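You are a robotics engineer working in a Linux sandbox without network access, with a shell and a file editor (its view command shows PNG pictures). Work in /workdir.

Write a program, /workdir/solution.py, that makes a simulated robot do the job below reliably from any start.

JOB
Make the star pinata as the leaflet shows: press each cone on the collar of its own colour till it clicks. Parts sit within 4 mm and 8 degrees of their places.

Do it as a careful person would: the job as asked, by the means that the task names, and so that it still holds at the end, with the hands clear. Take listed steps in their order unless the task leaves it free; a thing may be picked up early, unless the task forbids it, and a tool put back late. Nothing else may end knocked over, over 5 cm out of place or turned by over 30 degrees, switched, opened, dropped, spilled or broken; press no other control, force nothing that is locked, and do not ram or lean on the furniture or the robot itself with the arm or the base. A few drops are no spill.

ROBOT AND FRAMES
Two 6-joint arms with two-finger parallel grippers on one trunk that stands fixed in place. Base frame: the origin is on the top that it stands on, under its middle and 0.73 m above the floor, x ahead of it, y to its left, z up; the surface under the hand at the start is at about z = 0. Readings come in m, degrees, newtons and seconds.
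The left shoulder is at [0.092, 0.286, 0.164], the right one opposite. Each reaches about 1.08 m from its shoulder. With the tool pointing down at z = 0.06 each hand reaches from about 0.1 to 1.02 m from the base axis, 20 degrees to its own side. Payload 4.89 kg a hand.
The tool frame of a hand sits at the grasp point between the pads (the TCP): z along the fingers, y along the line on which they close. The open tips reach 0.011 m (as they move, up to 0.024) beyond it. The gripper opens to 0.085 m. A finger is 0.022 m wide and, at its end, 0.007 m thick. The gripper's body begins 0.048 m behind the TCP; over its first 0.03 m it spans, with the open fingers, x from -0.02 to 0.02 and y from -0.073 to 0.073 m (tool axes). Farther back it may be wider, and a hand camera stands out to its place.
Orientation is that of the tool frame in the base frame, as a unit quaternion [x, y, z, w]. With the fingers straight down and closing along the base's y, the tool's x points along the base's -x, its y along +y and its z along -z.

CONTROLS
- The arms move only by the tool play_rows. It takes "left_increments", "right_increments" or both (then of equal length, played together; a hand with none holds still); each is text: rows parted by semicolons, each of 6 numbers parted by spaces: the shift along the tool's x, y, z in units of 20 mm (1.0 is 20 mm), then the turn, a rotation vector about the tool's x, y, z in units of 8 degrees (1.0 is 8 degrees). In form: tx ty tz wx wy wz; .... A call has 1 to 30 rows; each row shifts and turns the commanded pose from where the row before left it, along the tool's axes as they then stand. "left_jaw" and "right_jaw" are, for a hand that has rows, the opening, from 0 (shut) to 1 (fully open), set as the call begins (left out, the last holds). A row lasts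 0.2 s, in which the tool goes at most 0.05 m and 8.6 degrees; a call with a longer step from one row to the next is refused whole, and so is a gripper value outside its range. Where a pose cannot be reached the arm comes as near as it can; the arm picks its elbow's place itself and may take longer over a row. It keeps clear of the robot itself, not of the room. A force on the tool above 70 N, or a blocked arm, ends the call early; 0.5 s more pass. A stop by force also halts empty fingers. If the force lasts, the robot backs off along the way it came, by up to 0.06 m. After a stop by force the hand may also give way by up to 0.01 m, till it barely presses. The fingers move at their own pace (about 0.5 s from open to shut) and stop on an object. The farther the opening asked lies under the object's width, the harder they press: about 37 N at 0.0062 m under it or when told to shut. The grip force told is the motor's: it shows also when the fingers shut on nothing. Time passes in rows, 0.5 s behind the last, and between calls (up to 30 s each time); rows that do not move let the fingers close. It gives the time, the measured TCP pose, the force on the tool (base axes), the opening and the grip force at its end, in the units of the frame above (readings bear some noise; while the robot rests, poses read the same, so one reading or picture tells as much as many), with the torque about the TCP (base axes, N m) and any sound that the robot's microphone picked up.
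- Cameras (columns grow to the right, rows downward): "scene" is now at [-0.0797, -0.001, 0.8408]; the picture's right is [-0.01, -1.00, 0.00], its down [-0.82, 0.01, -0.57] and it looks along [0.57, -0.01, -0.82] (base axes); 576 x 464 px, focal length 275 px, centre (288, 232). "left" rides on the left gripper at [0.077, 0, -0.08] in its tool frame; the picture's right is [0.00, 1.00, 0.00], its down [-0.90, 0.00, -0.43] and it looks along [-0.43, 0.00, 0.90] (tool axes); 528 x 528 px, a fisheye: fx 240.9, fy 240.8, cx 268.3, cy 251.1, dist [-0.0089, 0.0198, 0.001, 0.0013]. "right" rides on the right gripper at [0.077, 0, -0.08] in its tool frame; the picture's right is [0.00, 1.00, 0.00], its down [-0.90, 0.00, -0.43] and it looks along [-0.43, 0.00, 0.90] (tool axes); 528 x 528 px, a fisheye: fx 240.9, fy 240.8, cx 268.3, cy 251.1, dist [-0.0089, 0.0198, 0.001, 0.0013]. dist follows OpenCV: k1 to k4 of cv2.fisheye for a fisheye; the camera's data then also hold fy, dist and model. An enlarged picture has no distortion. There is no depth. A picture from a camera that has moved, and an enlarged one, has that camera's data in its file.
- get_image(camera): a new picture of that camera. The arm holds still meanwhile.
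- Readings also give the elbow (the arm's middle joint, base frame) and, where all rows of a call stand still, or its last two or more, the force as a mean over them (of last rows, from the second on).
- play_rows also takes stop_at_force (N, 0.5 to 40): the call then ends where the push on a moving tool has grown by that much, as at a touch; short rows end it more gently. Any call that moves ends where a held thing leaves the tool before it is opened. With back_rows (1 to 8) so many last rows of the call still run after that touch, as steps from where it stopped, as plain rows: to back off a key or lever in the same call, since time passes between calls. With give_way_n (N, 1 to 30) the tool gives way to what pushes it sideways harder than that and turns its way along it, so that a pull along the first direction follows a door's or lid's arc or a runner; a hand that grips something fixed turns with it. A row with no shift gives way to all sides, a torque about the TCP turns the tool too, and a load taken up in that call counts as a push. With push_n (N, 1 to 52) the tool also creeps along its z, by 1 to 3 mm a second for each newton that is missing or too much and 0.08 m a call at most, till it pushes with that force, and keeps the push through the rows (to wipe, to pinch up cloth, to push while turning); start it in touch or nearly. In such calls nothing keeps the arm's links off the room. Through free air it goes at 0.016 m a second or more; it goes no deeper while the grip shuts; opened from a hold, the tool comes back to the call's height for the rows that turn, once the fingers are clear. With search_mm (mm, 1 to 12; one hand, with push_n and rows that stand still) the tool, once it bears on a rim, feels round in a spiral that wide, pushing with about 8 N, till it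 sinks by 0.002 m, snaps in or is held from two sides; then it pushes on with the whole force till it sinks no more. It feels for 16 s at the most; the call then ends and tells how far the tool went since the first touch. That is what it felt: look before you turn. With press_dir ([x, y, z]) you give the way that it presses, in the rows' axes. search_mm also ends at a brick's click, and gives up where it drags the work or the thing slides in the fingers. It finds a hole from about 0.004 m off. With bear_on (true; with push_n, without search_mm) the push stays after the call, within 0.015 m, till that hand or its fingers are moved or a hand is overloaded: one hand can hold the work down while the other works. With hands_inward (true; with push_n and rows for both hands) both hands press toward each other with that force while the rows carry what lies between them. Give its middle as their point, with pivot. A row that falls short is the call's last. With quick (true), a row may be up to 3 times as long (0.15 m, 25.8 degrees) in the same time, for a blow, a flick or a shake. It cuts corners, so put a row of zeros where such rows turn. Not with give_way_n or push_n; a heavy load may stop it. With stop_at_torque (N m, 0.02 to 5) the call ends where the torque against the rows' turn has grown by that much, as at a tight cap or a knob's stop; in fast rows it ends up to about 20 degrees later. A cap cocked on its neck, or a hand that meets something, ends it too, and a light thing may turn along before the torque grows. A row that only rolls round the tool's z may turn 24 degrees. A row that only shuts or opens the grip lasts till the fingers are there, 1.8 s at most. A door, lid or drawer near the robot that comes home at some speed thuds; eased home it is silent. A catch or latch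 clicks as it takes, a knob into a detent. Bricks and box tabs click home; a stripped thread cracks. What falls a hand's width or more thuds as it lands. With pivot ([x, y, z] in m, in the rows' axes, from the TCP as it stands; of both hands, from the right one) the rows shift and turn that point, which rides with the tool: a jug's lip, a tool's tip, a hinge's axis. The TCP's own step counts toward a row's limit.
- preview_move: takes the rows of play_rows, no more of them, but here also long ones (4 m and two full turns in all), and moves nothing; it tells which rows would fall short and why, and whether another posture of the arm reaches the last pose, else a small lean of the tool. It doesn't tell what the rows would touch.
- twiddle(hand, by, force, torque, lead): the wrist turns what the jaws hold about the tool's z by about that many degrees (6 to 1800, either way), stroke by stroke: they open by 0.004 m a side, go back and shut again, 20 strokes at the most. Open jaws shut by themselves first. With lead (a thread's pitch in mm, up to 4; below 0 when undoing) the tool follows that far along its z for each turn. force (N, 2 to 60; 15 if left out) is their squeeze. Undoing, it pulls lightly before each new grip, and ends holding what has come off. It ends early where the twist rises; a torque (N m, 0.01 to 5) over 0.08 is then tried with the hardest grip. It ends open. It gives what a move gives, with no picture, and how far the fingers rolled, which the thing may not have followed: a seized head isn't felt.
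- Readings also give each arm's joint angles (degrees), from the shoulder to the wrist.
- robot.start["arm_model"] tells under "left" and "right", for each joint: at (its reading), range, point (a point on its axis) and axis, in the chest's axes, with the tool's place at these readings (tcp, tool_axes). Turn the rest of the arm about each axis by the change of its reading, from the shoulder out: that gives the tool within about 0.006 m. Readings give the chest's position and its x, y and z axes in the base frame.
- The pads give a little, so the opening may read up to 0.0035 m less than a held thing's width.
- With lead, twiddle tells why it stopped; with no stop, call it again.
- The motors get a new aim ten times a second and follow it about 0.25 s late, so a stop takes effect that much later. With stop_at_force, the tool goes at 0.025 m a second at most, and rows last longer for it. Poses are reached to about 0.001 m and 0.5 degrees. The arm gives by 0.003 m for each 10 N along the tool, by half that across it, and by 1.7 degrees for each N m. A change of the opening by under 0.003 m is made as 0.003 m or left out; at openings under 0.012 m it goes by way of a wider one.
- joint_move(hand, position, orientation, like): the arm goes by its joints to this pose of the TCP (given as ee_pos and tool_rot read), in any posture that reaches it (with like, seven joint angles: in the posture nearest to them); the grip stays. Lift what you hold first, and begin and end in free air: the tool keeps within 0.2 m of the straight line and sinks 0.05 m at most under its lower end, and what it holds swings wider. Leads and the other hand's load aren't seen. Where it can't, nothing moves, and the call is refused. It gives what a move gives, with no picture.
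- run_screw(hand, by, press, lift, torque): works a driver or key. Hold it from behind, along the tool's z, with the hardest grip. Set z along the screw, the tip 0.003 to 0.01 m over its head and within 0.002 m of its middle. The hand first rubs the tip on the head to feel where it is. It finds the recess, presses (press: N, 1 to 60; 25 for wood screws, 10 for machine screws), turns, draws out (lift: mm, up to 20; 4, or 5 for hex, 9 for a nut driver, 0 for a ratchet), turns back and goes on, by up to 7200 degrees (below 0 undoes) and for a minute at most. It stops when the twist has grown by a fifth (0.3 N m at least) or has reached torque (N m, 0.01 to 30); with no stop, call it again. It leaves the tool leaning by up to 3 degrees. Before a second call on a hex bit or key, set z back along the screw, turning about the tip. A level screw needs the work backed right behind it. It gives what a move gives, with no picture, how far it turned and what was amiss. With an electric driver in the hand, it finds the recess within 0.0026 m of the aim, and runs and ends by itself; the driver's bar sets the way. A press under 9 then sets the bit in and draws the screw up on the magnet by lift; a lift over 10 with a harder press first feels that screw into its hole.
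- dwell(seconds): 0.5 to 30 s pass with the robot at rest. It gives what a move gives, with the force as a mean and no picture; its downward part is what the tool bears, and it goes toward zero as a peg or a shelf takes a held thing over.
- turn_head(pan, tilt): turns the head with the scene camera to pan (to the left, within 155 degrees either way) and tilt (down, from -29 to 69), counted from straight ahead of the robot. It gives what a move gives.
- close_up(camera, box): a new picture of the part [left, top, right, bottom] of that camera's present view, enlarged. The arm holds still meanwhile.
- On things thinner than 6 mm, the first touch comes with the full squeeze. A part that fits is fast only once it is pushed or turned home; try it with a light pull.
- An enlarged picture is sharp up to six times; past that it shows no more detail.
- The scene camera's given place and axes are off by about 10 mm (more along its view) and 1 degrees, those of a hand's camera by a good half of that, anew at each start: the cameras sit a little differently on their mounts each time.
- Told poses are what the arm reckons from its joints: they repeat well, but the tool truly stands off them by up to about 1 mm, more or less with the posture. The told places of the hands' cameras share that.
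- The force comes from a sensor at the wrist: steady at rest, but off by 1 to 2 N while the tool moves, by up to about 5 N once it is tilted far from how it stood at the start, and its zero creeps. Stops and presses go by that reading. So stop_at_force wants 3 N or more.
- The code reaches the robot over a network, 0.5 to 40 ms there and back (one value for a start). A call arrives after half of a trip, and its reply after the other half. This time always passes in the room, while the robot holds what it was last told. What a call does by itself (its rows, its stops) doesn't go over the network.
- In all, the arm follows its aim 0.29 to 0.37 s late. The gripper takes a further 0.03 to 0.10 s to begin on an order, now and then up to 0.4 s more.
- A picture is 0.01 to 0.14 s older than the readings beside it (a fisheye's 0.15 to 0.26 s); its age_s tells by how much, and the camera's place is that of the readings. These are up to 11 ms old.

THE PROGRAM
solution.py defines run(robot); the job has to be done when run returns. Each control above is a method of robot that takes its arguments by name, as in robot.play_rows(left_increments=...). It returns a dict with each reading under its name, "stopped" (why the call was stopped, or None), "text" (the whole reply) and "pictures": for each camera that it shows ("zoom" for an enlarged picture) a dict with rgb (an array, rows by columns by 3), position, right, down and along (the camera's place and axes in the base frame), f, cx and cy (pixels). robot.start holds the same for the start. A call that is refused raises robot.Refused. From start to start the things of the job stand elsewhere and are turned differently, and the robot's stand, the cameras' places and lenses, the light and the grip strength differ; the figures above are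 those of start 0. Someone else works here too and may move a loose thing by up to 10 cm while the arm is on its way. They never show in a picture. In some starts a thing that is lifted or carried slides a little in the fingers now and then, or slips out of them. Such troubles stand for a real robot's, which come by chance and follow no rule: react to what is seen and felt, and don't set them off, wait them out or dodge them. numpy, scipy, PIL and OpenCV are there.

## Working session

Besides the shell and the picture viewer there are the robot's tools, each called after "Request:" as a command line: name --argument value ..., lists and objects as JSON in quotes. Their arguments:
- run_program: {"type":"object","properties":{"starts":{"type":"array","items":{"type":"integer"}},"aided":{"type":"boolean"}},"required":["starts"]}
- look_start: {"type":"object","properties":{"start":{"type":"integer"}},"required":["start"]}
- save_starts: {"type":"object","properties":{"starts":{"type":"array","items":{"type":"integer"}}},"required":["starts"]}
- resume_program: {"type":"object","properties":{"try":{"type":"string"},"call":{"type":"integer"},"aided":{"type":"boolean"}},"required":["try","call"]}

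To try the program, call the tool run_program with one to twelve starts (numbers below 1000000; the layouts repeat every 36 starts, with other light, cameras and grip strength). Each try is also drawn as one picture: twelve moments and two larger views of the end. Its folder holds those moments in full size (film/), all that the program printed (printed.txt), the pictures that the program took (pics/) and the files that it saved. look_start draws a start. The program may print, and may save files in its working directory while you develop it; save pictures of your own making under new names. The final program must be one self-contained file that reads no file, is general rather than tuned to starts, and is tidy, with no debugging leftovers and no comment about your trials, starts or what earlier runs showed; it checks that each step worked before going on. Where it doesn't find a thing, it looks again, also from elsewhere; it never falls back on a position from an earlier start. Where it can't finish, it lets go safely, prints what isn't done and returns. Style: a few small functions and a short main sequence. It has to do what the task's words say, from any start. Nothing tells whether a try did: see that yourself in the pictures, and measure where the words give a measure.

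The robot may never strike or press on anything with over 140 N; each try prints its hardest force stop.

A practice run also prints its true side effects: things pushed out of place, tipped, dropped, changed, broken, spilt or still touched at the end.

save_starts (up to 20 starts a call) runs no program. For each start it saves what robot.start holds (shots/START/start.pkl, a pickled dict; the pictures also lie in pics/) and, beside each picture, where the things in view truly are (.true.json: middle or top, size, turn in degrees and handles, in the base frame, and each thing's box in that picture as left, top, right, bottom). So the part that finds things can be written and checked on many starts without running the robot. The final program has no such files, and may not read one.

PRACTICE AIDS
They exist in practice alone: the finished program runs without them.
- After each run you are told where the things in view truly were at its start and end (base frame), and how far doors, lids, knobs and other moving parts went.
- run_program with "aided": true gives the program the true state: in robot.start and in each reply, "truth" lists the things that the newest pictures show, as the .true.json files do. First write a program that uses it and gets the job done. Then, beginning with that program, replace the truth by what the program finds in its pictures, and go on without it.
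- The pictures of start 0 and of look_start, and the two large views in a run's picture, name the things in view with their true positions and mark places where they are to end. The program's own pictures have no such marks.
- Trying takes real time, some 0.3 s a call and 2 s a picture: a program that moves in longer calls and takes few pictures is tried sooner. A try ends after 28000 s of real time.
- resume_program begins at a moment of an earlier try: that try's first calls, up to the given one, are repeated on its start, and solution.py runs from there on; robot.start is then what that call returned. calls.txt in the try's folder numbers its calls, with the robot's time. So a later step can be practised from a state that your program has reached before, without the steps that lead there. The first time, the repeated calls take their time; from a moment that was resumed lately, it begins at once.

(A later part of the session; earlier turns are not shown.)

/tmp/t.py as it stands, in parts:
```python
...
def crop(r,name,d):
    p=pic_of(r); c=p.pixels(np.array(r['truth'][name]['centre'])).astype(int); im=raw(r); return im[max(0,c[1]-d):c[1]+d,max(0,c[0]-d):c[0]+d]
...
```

Request:
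run_program --starts '[1050,1053,1059,1063,1068,1091,1092,1093,1096,1102,1108,1139]'

```text
start 1050: the program ran to its end; ended at 751 s after 406 calls; force stops 0; side effects: none; picture: runs/045_start1050/film.png
truly, at the start (base frame, m): pinata ball middle [0.568, 0.022, 0.068], turned -70.0 degrees; red cone middle [0.565, -0.241, 0.037], turned 90.0 degrees; yellow cone middle [0.655, 0.345, 0.037], turned 90.0 degrees; blue cone middle [0.474, 0.345, 0.037], turned 1.0 degrees; orange cone middle [0.565, 0.345, 0.037], turned 90.0 degrees; green cone middle [0.655, -0.241, 0.037], turned 90.0 degrees; purple cone middle [0.475, -0.241, 0.037], turned 90.0 degrees; pink cone middle [0.514, 0.233, 0.028], turned 60.0 degrees; pinata board middle [0.535, 0.052, 0.019], turned 90.0 degrees
truly, at the end (base frame, m): pinata ball middle [0.609, 0.055, 0.068], turned 29.0 degrees; red cone middle [0.734, 0.125, 0.067], turned 119.0 degrees; yellow cone middle [0.611, 0.198, 0.067], turned 179.0 degrees; blue cone middle [0.485, 0.128, 0.067], turned 59.0 degrees; orange cone middle [0.483, -0.016, 0.067], turned 119.0 degrees; green cone middle [0.607, -0.089, 0.067], turned 179.0 degrees; purple cone middle [0.732, -0.019, 0.067], turned -121.0 degrees; pink cone middle [0.609, 0.055, 0.196], turned 172.0 degrees; coconut bar middle [0.56, -0.641, 0.009], turned 5.0 degrees; pinata board middle [0.535, 0.052, 0.019], turned 90.0 degrees; milk fudge middle [0.42, -0.651, 0.009], turned -4.0 degrees; pink gift box right inner wall middle [0.53, -0.718, 0.001], turned to 0.0 degrees (shut 90.0, open 0.0); pinata leaflet middle [0.204, 0.11, 0.133], turned 82.0 degrees
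truly, parts that move: pink gift box right inner wall turns from 90 (shut) to 0 (open) degrees: 0 at the start, 0 to 0 on the way, 0 at the end
The star is complete.

start 1053: the program ran to its end; ended at 835 s after 457 calls; force stops 0; side effects: none; picture: runs/045_start1053/film.png
truly, at the start (base frame, m): pinata ball middle [0.621, -0.083, 0.068], turned -113.0 degrees; red cone middle [0.565, -0.341, 0.037], turned 90.0 degrees; yellow cone middle [0.655, 0.245, 0.037], turned 90.0 degrees; blue cone middle [0.475, 0.245, 0.037], turned 90.0 degrees; orange cone middle [0.565, 0.245, 0.037], turned 90.0 degrees; green cone middle [0.655, -0.341, 0.037], turned 90.0 degrees; purple cone middle [0.475, -0.341, 0.037], turned 90.0 degrees; pink cone middle [0.555, 0.092, 0.027], turned -44.0 degrees; pinata board middle [0.535, -0.048, 0.019], turned 90.0 degrees
truly, at the end (base frame, m): pinata ball middle [0.609, -0.047, 0.068], turned 30.0 degrees; red cone middle [0.733, 0.025, 0.067], turned -60.0 degrees; yellow cone middle [0.609, 0.097, 0.067], turned 0.0 degrees; blue cone middle [0.484, 0.025, 0.067], turned -119.0 degrees; orange cone middle [0.484, -0.118, 0.067], turned 120.0 degrees; green cone middle [0.608, -0.191, 0.067], turned 180.0 degrees; purple cone middle [0.733, -0.119, 0.067], turned -120.0 degrees; pink cone middle [0.609, -0.047, 0.196], turned 157.0 degrees; pinata board middle [0.535, -0.048, 0.019], turned 90.0 degrees; coconut bar middle [0.56, -0.741, 0.009], turned 5.0 degrees
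Trouble: the leaflet did not follow
Trouble: the right hand has no grip
The star is complete.

start 1059: the program ran to its end; ended at 823 s after 436 calls; force stops 0; side effects: none; picture: runs/045_start1059/film.png
truly, at the start (base frame, m): pinata ball middle [0.63, 0.039, 0.068], turned -102.0 degrees; red cone middle [0.565, -0.341, 0.037], turned 90.0 degrees; yellow cone middle [0.655, 0.245, 0.037], turned 90.0 degrees; blue cone middle [0.475, 0.245, 0.037], turned 90.0 degrees; orange cone middle [0.565, 0.245, 0.037], turned 90.0 degrees; green cone middle [0.655, -0.341, 0.037], turned 90.0 degrees; purple cone middle [0.475, -0.341, 0.037], turned 90.0 degrees; pink cone middle [0.469, 0.126, 0.027], turned 123.0 degrees; pinata board middle [0.535, -0.048, 0.019], turned 90.0 degrees
truly, at the end (base frame, m): pinata ball middle [0.609, -0.049, 0.068], turned 30.0 degrees; red cone middle [0.734, 0.022, 0.067], turned -60.0 degrees; yellow cone middle [0.61, 0.095, 0.067], turned 0.0 degrees; blue cone middle [0.485, 0.023, 0.067], turned -120.0 degrees; orange cone middle [0.485, -0.12, 0.067], turned 120.0 degrees; green cone middle [0.609, -0.193, 0.067], turned 180.0 degrees; purple cone middle [0.734, -0.122, 0.067], turned -120.0 degrees; pink cone middle [0.609, -0.049, 0.196], turned 150.0 degrees; pinata board middle [0.535, -0.048, 0.019], turned 90.0 degrees
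The star is complete.

start 1063: the program ran to its end; ended at 726 s after 394 calls; force stops 0; side effects: none; picture: runs/045_start1063/film.png
truly, at the start (base frame, m): pinata ball middle [0.489, -0.02, 0.068], turned -59.0 degrees; red cone middle [0.565, -0.341, 0.037], turned 90.0 degrees; yellow cone middle [0.655, 0.246, 0.037], turned 90.0 degrees; blue cone middle [0.475, 0.246, 0.037], turned 90.0 degrees; orange cone middle [0.565, 0.246, 0.037], turned 90.0 degrees; green cone middle [0.655, -0.341, 0.037], turned 90.0 degrees; purple cone middle [0.475, -0.341, 0.037], turned 90.0 degrees; pink cone middle [0.73, 0.092, 0.019], turned -60.0 degrees; pinata board middle [0.535, -0.048, 0.019], turned 90.0 degrees; pinata leaflet middle [0.201, 0.083, 0.133], turned 101.0 degrees
truly, at the end (base frame, m): pinata ball middle [0.609, -0.047, 0.068], turned 30.0 degrees; red cone middle [0.733, 0.025, 0.067], turned 120.0 degrees; yellow cone middle [0.608, 0.097, 0.067], turned -180.0 degrees; blue cone middle [0.484, 0.024, 0.067], turned -110.0 degrees; orange cone middle [0.485, -0.12, 0.067], turned -60.0 degrees; green cone middle [0.609, -0.191, 0.067], turned 0.0 degrees; purple cone middle [0.734, -0.119, 0.067], turned 60.0 degrees; pink cone middle [0.609, -0.047, 0.196], turned 157.0 degrees; pinata leaflet middle [0.202, 0.079, 0.133], turned 100.0 degrees; pinata board middle [0.535, -0.048, 0.019], turned 90.0 degrees; coconut bar middle [0.56, -0.741, 0.009], turned 5.0 degrees
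The star is complete.

start 1068: the program ran to its end; ended at 730 s after 393 calls; force stops 0; side effects: none; picture: runs/045_start1068/film.png
truly, at the start (base frame, m): pinata ball middle [0.435, 0.048, 0.068], turned -20.0 degrees; red cone middle [0.565, -0.241, 0.037], turned 90.0 degrees; yellow cone middle [0.655, 0.345, 0.037], turned 90.0 degrees; blue cone middle [0.475, 0.345, 0.037], turned 90.0 degrees; orange cone middle [0.565, 0.345, 0.037], turned 90.0 degrees; green cone middle [0.655, -0.241, 0.037], turned 90.0 degrees; purple cone middle [0.475, -0.241, 0.037], turned 90.0 degrees; pink cone middle [0.582, 0.197, 0.027], turned -64.0 degrees; pinata board middle [0.535, 0.052, 0.019], turned 90.0 degrees; pinata leaflet middle [0.201, 0.005, 0.133], turned 93.0 degrees
truly, at the end (base frame, m): pinata ball middle [0.608, 0.055, 0.068], turned 30.0 degrees; red cone middle [0.733, 0.126, 0.067], turned 120.0 degrees; yellow cone middle [0.608, 0.198, 0.067], turned 180.0 degrees; blue cone middle [0.483, 0.127, 0.067], turned 56.0 degrees; orange cone middle [0.483, -0.017, 0.067], turned -60.0 degrees; green cone middle [0.607, -0.089, 0.067], turned 0.0 degrees; purple cone middle [0.732, -0.018, 0.067], turned 60.0 degrees; pink cone middle [0.608, 0.055, 0.196], turned 128.0 degrees; coconut bar middle [0.56, -0.641, 0.009], turned 5.0 degrees; milk fudge middle [0.42, -0.651, 0.009], turned -4.0 degrees; pinata board middle [0.535, 0.052, 0.019], turned 90.0 degrees; pink gift box right inner wall middle [0.53, -0.718, 0.001], turned to 0.0 degrees (shut 90.0, open 0.0)
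truly, parts that move: pink gift box right inner wall turns from 90 (shut) to 0 (open) degrees: 0 at the start, 0 to 0 on the way, 0 at the end
The star is complete.

start 1091: the program ran to its end; ended at 907 s after 464 calls; force stops 0; side effects: none; picture: runs/045_start1091/film.png
truly, at the start (base frame, m): pinata ball middle [0.522, 0.011, 0.068], turned -111.0 degrees; red cone middle [0.565, -0.341, 0.037], turned 90.0 degrees; yellow cone middle [0.655, 0.245, 0.037], turned 90.0 degrees; blue cone middle [0.475, 0.245, 0.037], turned 90.0 degrees; orange cone middle [0.565, 0.245, 0.037], turned 90.0 degrees; green cone middle [0.655, -0.341, 0.037], turned 90.0 degrees; purple cone middle [0.475, -0.341, 0.037], turned 90.0 degrees; pink cone middle [0.37, 0.309, 0.023], turned 153.0 degrees; pinata board middle [0.535, -0.048, 0.019], turned 90.0 degrees; pinata leaflet middle [0.186, 0.024, 0.133], turned 95.0 degrees
truly, at the end (base frame, m): pinata ball middle [0.61, -0.045, 0.068], turned 29.0 degrees; red cone middle [0.736, 0.025, 0.067], turned 119.0 degrees; yellow cone middle [0.613, 0.099, 0.067], turned -1.0 degrees; blue cone middle [0.487, 0.029, 0.067], turned 58.0 degrees; orange cone middle [0.485, -0.115, 0.067], turned 119.0 degrees; green cone middle [0.608, -0.189, 0.067], turned 179.0 degrees; purple cone middle [0.734, -0.119, 0.067], turned -121.0 degrees; pink cone middle [0.61, -0.045, 0.196], turned 119.0 degrees; pinata board middle [0.535, -0.048, 0.019], turned 90.0 degrees; coconut bar middle [0.56, -0.741, 0.009], turned 5.0 degrees
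Trouble: the right hand did not get there (stopped in row 10 (right hand): the held thing left the tool; the commanded pose is now the measured one)
Trouble: the pink cone has tilted in the fingers
The star is complete.

start 1092: the program ran to its end; ended at 809 s after 414 calls; force stops 0; side effects: none; picture: runs/045_start1092/film.png
truly, at the start (base frame, m): pinata ball middle [0.58, 0.026, 0.068], turned -148.0 degrees; red cone middle [0.515, -0.291, 0.037], turned 90.0 degrees; yellow cone middle [0.605, 0.295, 0.037], turned 90.0 degrees; blue cone middle [0.425, 0.295, 0.037], turned 90.0 degrees; orange cone middle [0.515, 0.295, 0.037], turned 90.0 degrees; green cone middle [0.605, -0.291, 0.037], turned 90.0 degrees; purple cone middle [0.425, -0.291, 0.037], turned 90.0 degrees; pink cone middle [0.366, 0.13, 0.027], turned -91.0 degrees; pinata board middle [0.485, 0.002, 0.019], turned 90.0 degrees
truly, at the end (base frame, m): pinata ball middle [0.56, 0.004, 0.068], turned 30.0 degrees; red cone middle [0.685, 0.075, 0.067], turned -60.0 degrees; yellow cone middle [0.561, 0.148, 0.067], turned -1.0 degrees; blue cone middle [0.436, 0.077, 0.067], turned 59.0 degrees; orange cone middle [0.435, -0.067, 0.067], turned 119.0 degrees; green cone middle [0.559, -0.14, 0.067], turned 180.0 degrees; purple cone middle [0.684, -0.069, 0.067], turned -120.0 degrees; pink cone middle [0.56, 0.004, 0.196], turned 149.0 degrees; pinata board middle [0.485, 0.002, 0.019], turned 90.0 degrees
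The star is complete.

start 1093: the program ran to its end; ended at 744 s after 391 calls; force stops 0; side effects: none; picture: runs/045_start1093/film.png
truly, at the start (base frame, m): pinata ball middle [0.429, -0.042, 0.068], turned -9.0 degrees; red cone middle [0.515, -0.291, 0.037], turned 90.0 degrees; yellow cone middle [0.605, 0.295, 0.037], turned 90.0 degrees; blue cone middle [0.425, 0.295, 0.037], turned 90.0 degrees; orange cone middle [0.515, 0.295, 0.037], turned 90.0 degrees; green cone middle [0.605, -0.291, 0.037], turned 90.0 degrees; purple cone middle [0.425, -0.291, 0.037], turned 90.0 degrees; pink cone middle [0.324, 0.139, 0.024], turned 31.0 degrees; pinata board middle [0.485, 0.002, 0.019], turned 90.0 degrees
truly, at the end (base frame, m): pinata ball middle [0.559, 0.003, 0.068], turned 30.0 degrees; red cone middle [0.683, 0.075, 0.067], turned 120.0 degrees; yellow cone middle [0.559, 0.147, 0.067], turned -180.0 degrees; blue cone middle [0.434, 0.075, 0.067], turned -120.0 degrees; orange cone middle [0.434, -0.069, 0.067], turned -60.0 degrees; green cone middle [0.559, -0.141, 0.067], turned 0.0 degrees; purple cone middle [0.683, -0.069, 0.067], turned 60.0 degrees; pink cone middle [0.559, 0.003, 0.196], turned 135.0 degrees; pinata board middle [0.485, 0.002, 0.019], turned 90.0 degrees
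Trouble: the right hand did not get there (stopped in row 8 (right hand): the held thing left the tool; the commanded pose is now the measured one)
The star is complete.

start 1096: the program ran to its end; ended at 771 s after 410 calls; force stops 0; side effects: none; picture: runs/045_start1096/film.png
truly, at the start (base frame, m): pinata ball middle [0.567, 0.078, 0.068], turned 156.0 degrees; red cone middle [0.515, -0.291, 0.037], turned 90.0 degrees; yellow cone middle [0.605, 0.295, 0.037], turned 90.0 degrees; blue cone middle [0.425, 0.295, 0.037], turned 90.0 degrees; orange cone middle [0.515, 0.295, 0.037], turned 90.0 degrees; green cone middle [0.605, -0.291, 0.037], turned 90.0 degrees; purple cone middle [0.425, -0.291, 0.037], turned 90.0 degrees; pink cone middle [0.404, 0.128, 0.027], turned -134.0 degrees; pinata board middle [0.485, 0.002, 0.019], turned 90.0 degrees; pinata leaflet middle [0.179, 0.033, 0.133], turned 88.0 degrees
truly, at the end (base frame, m): pinata ball middle [0.562, 0.001, 0.068], turned 29.0 degrees; red cone middle [0.688, 0.07, 0.067], turned -61.0 degrees; yellow cone middle [0.565, 0.145, 0.067], turned -1.0 degrees; blue cone middle [0.439, 0.075, 0.067], turned -120.0 degrees; orange cone middle [0.436, -0.068, 0.067], turned 119.0 degrees; green cone middle [0.56, -0.143, 0.067], turned 179.0 degrees; purple cone middle [0.685, -0.073, 0.067], turned -121.0 degrees; pink cone middle [0.562, 0.001, 0.196], turned 149.0 degrees; coconut bar middle [0.51, -0.691, 0.009], turned 5.0 degrees; pinata board middle [0.485, 0.002, 0.019], turned 90.0 degrees; milk fudge middle [0.37, -0.701, 0.009], turned -4.0 degrees
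The star is complete.

start 1102: the program ran to its end; ended at 758 s after 412 calls; force stops 0; side effects: none; picture: runs/045_start1102/film.png
truly, at the start (base frame, m): pinata ball middle [0.437, 0.127, 0.068], turned 38.0 degrees; red cone middle [0.565, -0.241, 0.037], turned 90.0 degrees; yellow cone middle [0.655, 0.346, 0.037], turned 90.0 degrees; blue cone middle [0.475, 0.346, 0.037], turned 90.0 degrees; orange cone middle [0.565, 0.346, 0.037], turned 90.0 degrees; green cone middle [0.655, -0.241, 0.037], turned 90.0 degrees; purple cone middle [0.475, -0.241, 0.037], turned 90.0 degrees; pink cone middle [0.397, 0.353, 0.027], turned -119.0 degrees; pinata leaflet middle [0.203, -0.002, 0.133], turned 90.0 degrees; pinata board middle [0.535, 0.052, 0.019], turned 90.0 degrees
truly, at the end (base frame, m): pinata ball middle [0.607, 0.055, 0.068], turned 30.0 degrees; red cone middle [0.731, 0.127, 0.067], turned 120.0 degrees; yellow cone middle [0.607, 0.199, 0.067], turned 180.0 degrees; blue cone middle [0.482, 0.128, 0.067], turned -120.0 degrees; orange cone middle [0.482, -0.016, 0.067], turned -60.0 degrees; green cone middle [0.606, -0.088, 0.067], turned 0.0 degrees; purple cone middle [0.731, -0.017, 0.067], turned 60.0 degrees; pink cone middle [0.607, 0.055, 0.196], turned 165.0 degrees; coconut bar middle [0.56, -0.641, 0.009], turned 5.0 degrees; milk fudge middle [0.42, -0.651, 0.009], turned -4.0 degrees; pinata board middle [0.535, 0.052, 0.019], turned 90.0 degrees; pink gift box right inner wall middle [0.53, -0.718, 0.001], turned to 0.0 degrees (shut 90.0, open 0.0)
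truly, parts that move: pink gift box right inner wall turns from 90 (shut) to 0 (open) degrees: 0 at the start, 0 to 0 on the way, 0 at the end
The star is complete.

start 1108: the program ran to its end; ended at 721 s after 383 calls; force stops 0; side effects: none; picture: runs/045_start1108/film.png
truly, at the start (base frame, m): pinata ball middle [0.466, 0.041, 0.068], turned 36.0 degrees; red cone middle [0.515, -0.291, 0.037], turned 90.0 degrees; yellow cone middle [0.605, 0.295, 0.037], turned 90.0 degrees; blue cone middle [0.425, 0.295, 0.037], turned 90.0 degrees; orange cone middle [0.515, 0.295, 0.037], turned 90.0 degrees; green cone middle [0.605, -0.291, 0.037], turned 90.0 degrees; purple cone middle [0.425, -0.291, 0.037], turned 90.0 degrees; pink cone middle [0.314, 0.155, 0.03], turned -150.0 degrees; pinata board middle [0.485, 0.002, 0.019], turned 90.0 degrees
truly, at the end (base frame, m): pinata ball middle [0.561, 0.005, 0.068], turned 29.0 degrees; red cone middle [0.686, 0.075, 0.067], turned -61.0 degrees; yellow cone middle [0.563, 0.149, 0.067], turned 179.0 degrees; blue cone middle [0.437, 0.079, 0.067], turned -121.0 degrees; orange cone middle [0.435, -0.065, 0.067], turned -61.0 degrees; green cone middle [0.559, -0.139, 0.067], turned 179.0 degrees; purple cone middle [0.684, -0.069, 0.067], turned -121.0 degrees; pink cone middle [0.561, 0.005, 0.196], turned 134.0 degrees; pinata board middle [0.485, 0.002, 0.019], turned 90.0 degrees
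The star is complete.

start 1139: the program ran to its end; ended at 716 s after 390 calls; force stops 0; side effects: none; picture: runs/045_start1139/film.png
truly, at the start (base frame, m): pinata ball middle [0.604, 0.063, 0.068], turned 78.0 degrees; red cone middle [0.565, -0.241, 0.037], turned 90.0 degrees; yellow cone middle [0.655, 0.345, 0.037], turned 90.0 degrees; blue cone middle [0.475, 0.345, 0.037], turned 90.0 degrees; orange cone middle [0.565, 0.345, 0.037], turned 90.0 degrees; green cone middle [0.655, -0.241, 0.037], turned 90.0 degrees; purple cone middle [0.475, -0.241, 0.037], turned 90.0 degrees; pink cone middle [0.343, 0.343, 0.022], turned -103.0 degrees; pinata board middle [0.535, 0.052, 0.019], turned 90.0 degrees; pinata leaflet middle [0.197, -0.004, 0.133], turned 96.0 degrees
truly, at the end (base frame, m): pinata ball middle [0.608, 0.052, 0.068], turned 29.0 degrees; red cone middle [0.734, 0.122, 0.067], turned 119.0 degrees; yellow cone middle [0.611, 0.196, 0.067], turned -1.0 degrees; blue cone middle [0.485, 0.126, 0.067], turned -120.0 degrees; orange cone middle [0.483, -0.018, 0.067], turned -61.0 degrees; green cone middle [0.606, -0.092, 0.067], turned -1.0 degrees; purple cone middle [0.732, -0.022, 0.067], turned 59.0 degrees; pink cone middle [0.608, 0.052, 0.196], turned 127.0 degrees; coconut bar middle [0.56, -0.641, 0.009], turned 5.0 degrees; milk fudge middle [0.42, -0.651, 0.009], turned -4.0 degrees; pinata board middle [0.535, 0.052, 0.019], turned 90.0 degrees; pink gift box right inner wall middle [0.53, -0.718, 0.001], turned to 0.0 degrees (shut 90.0, open 0.0)
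truly, parts that move: pink gift box right inner wall turns from 90 (shut) to 0 (open) degrees: 0 at the start, 0 to 0 on the way, 0 at the end
The star is complete.
```

```bash
cd /workdir && md5sum solution.py runs/045_start1139/solution.py && grep -n "#" solution.py | grep -i "start [0-9]\|trial\|run [0-9]\|layout" ; python3 - <<'EOF'
import glob
from PIL import Image,ImageDraw
ds=sorted(glob.glob('runs/045_start*')); W=Image.new('RGB',(4*300,3*200))
for i,d in enumerate(ds):
    m=Image.open(sorted(glob.glob(d+'/film/*.png'))[-1]).convert('RGB'); w,h=m.size
    m=m.crop((int(.24*w),int(.33*h),int(.76*w),int(.76*h))).resize((300,200),Image.LANCZOS); ImageDraw.Draw(m).text((3,3),d[-4:],fill=(255,255,0)); W.paste(m,(300*(i%4),200*(i//4)))
W.save('ends045.png')
EOF
```

```text
8b9222fae9bf9b30a3a82abe63460178  solution.py
8b9222fae9bf9b30a3a82abe63460178  runs/045_start1139/solution.py
```

View /workdir/ends045.png

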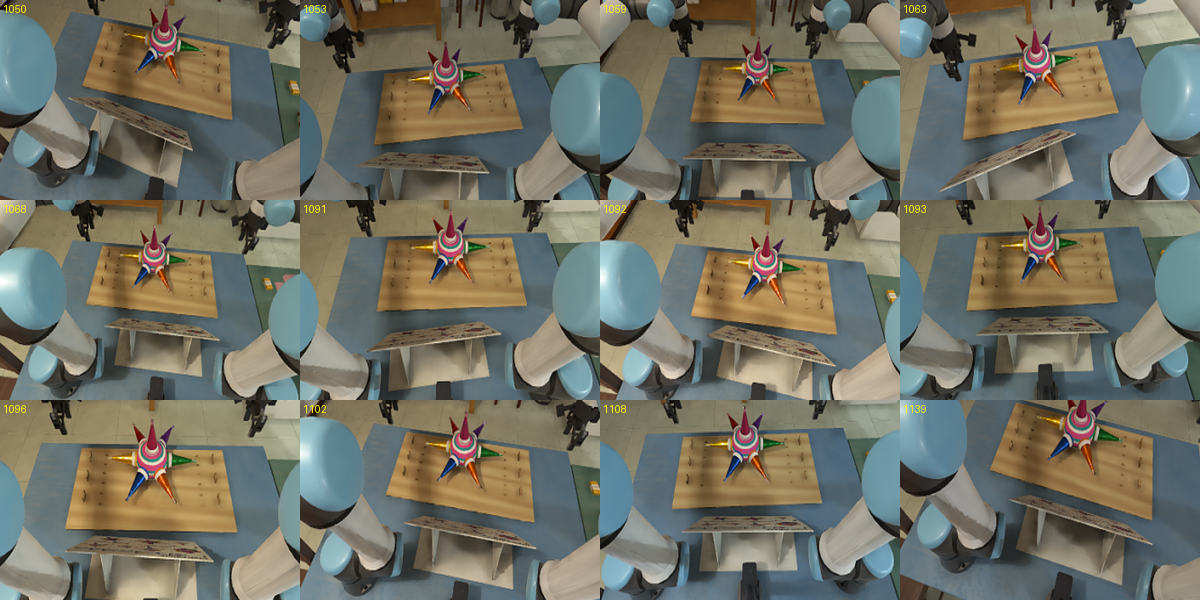

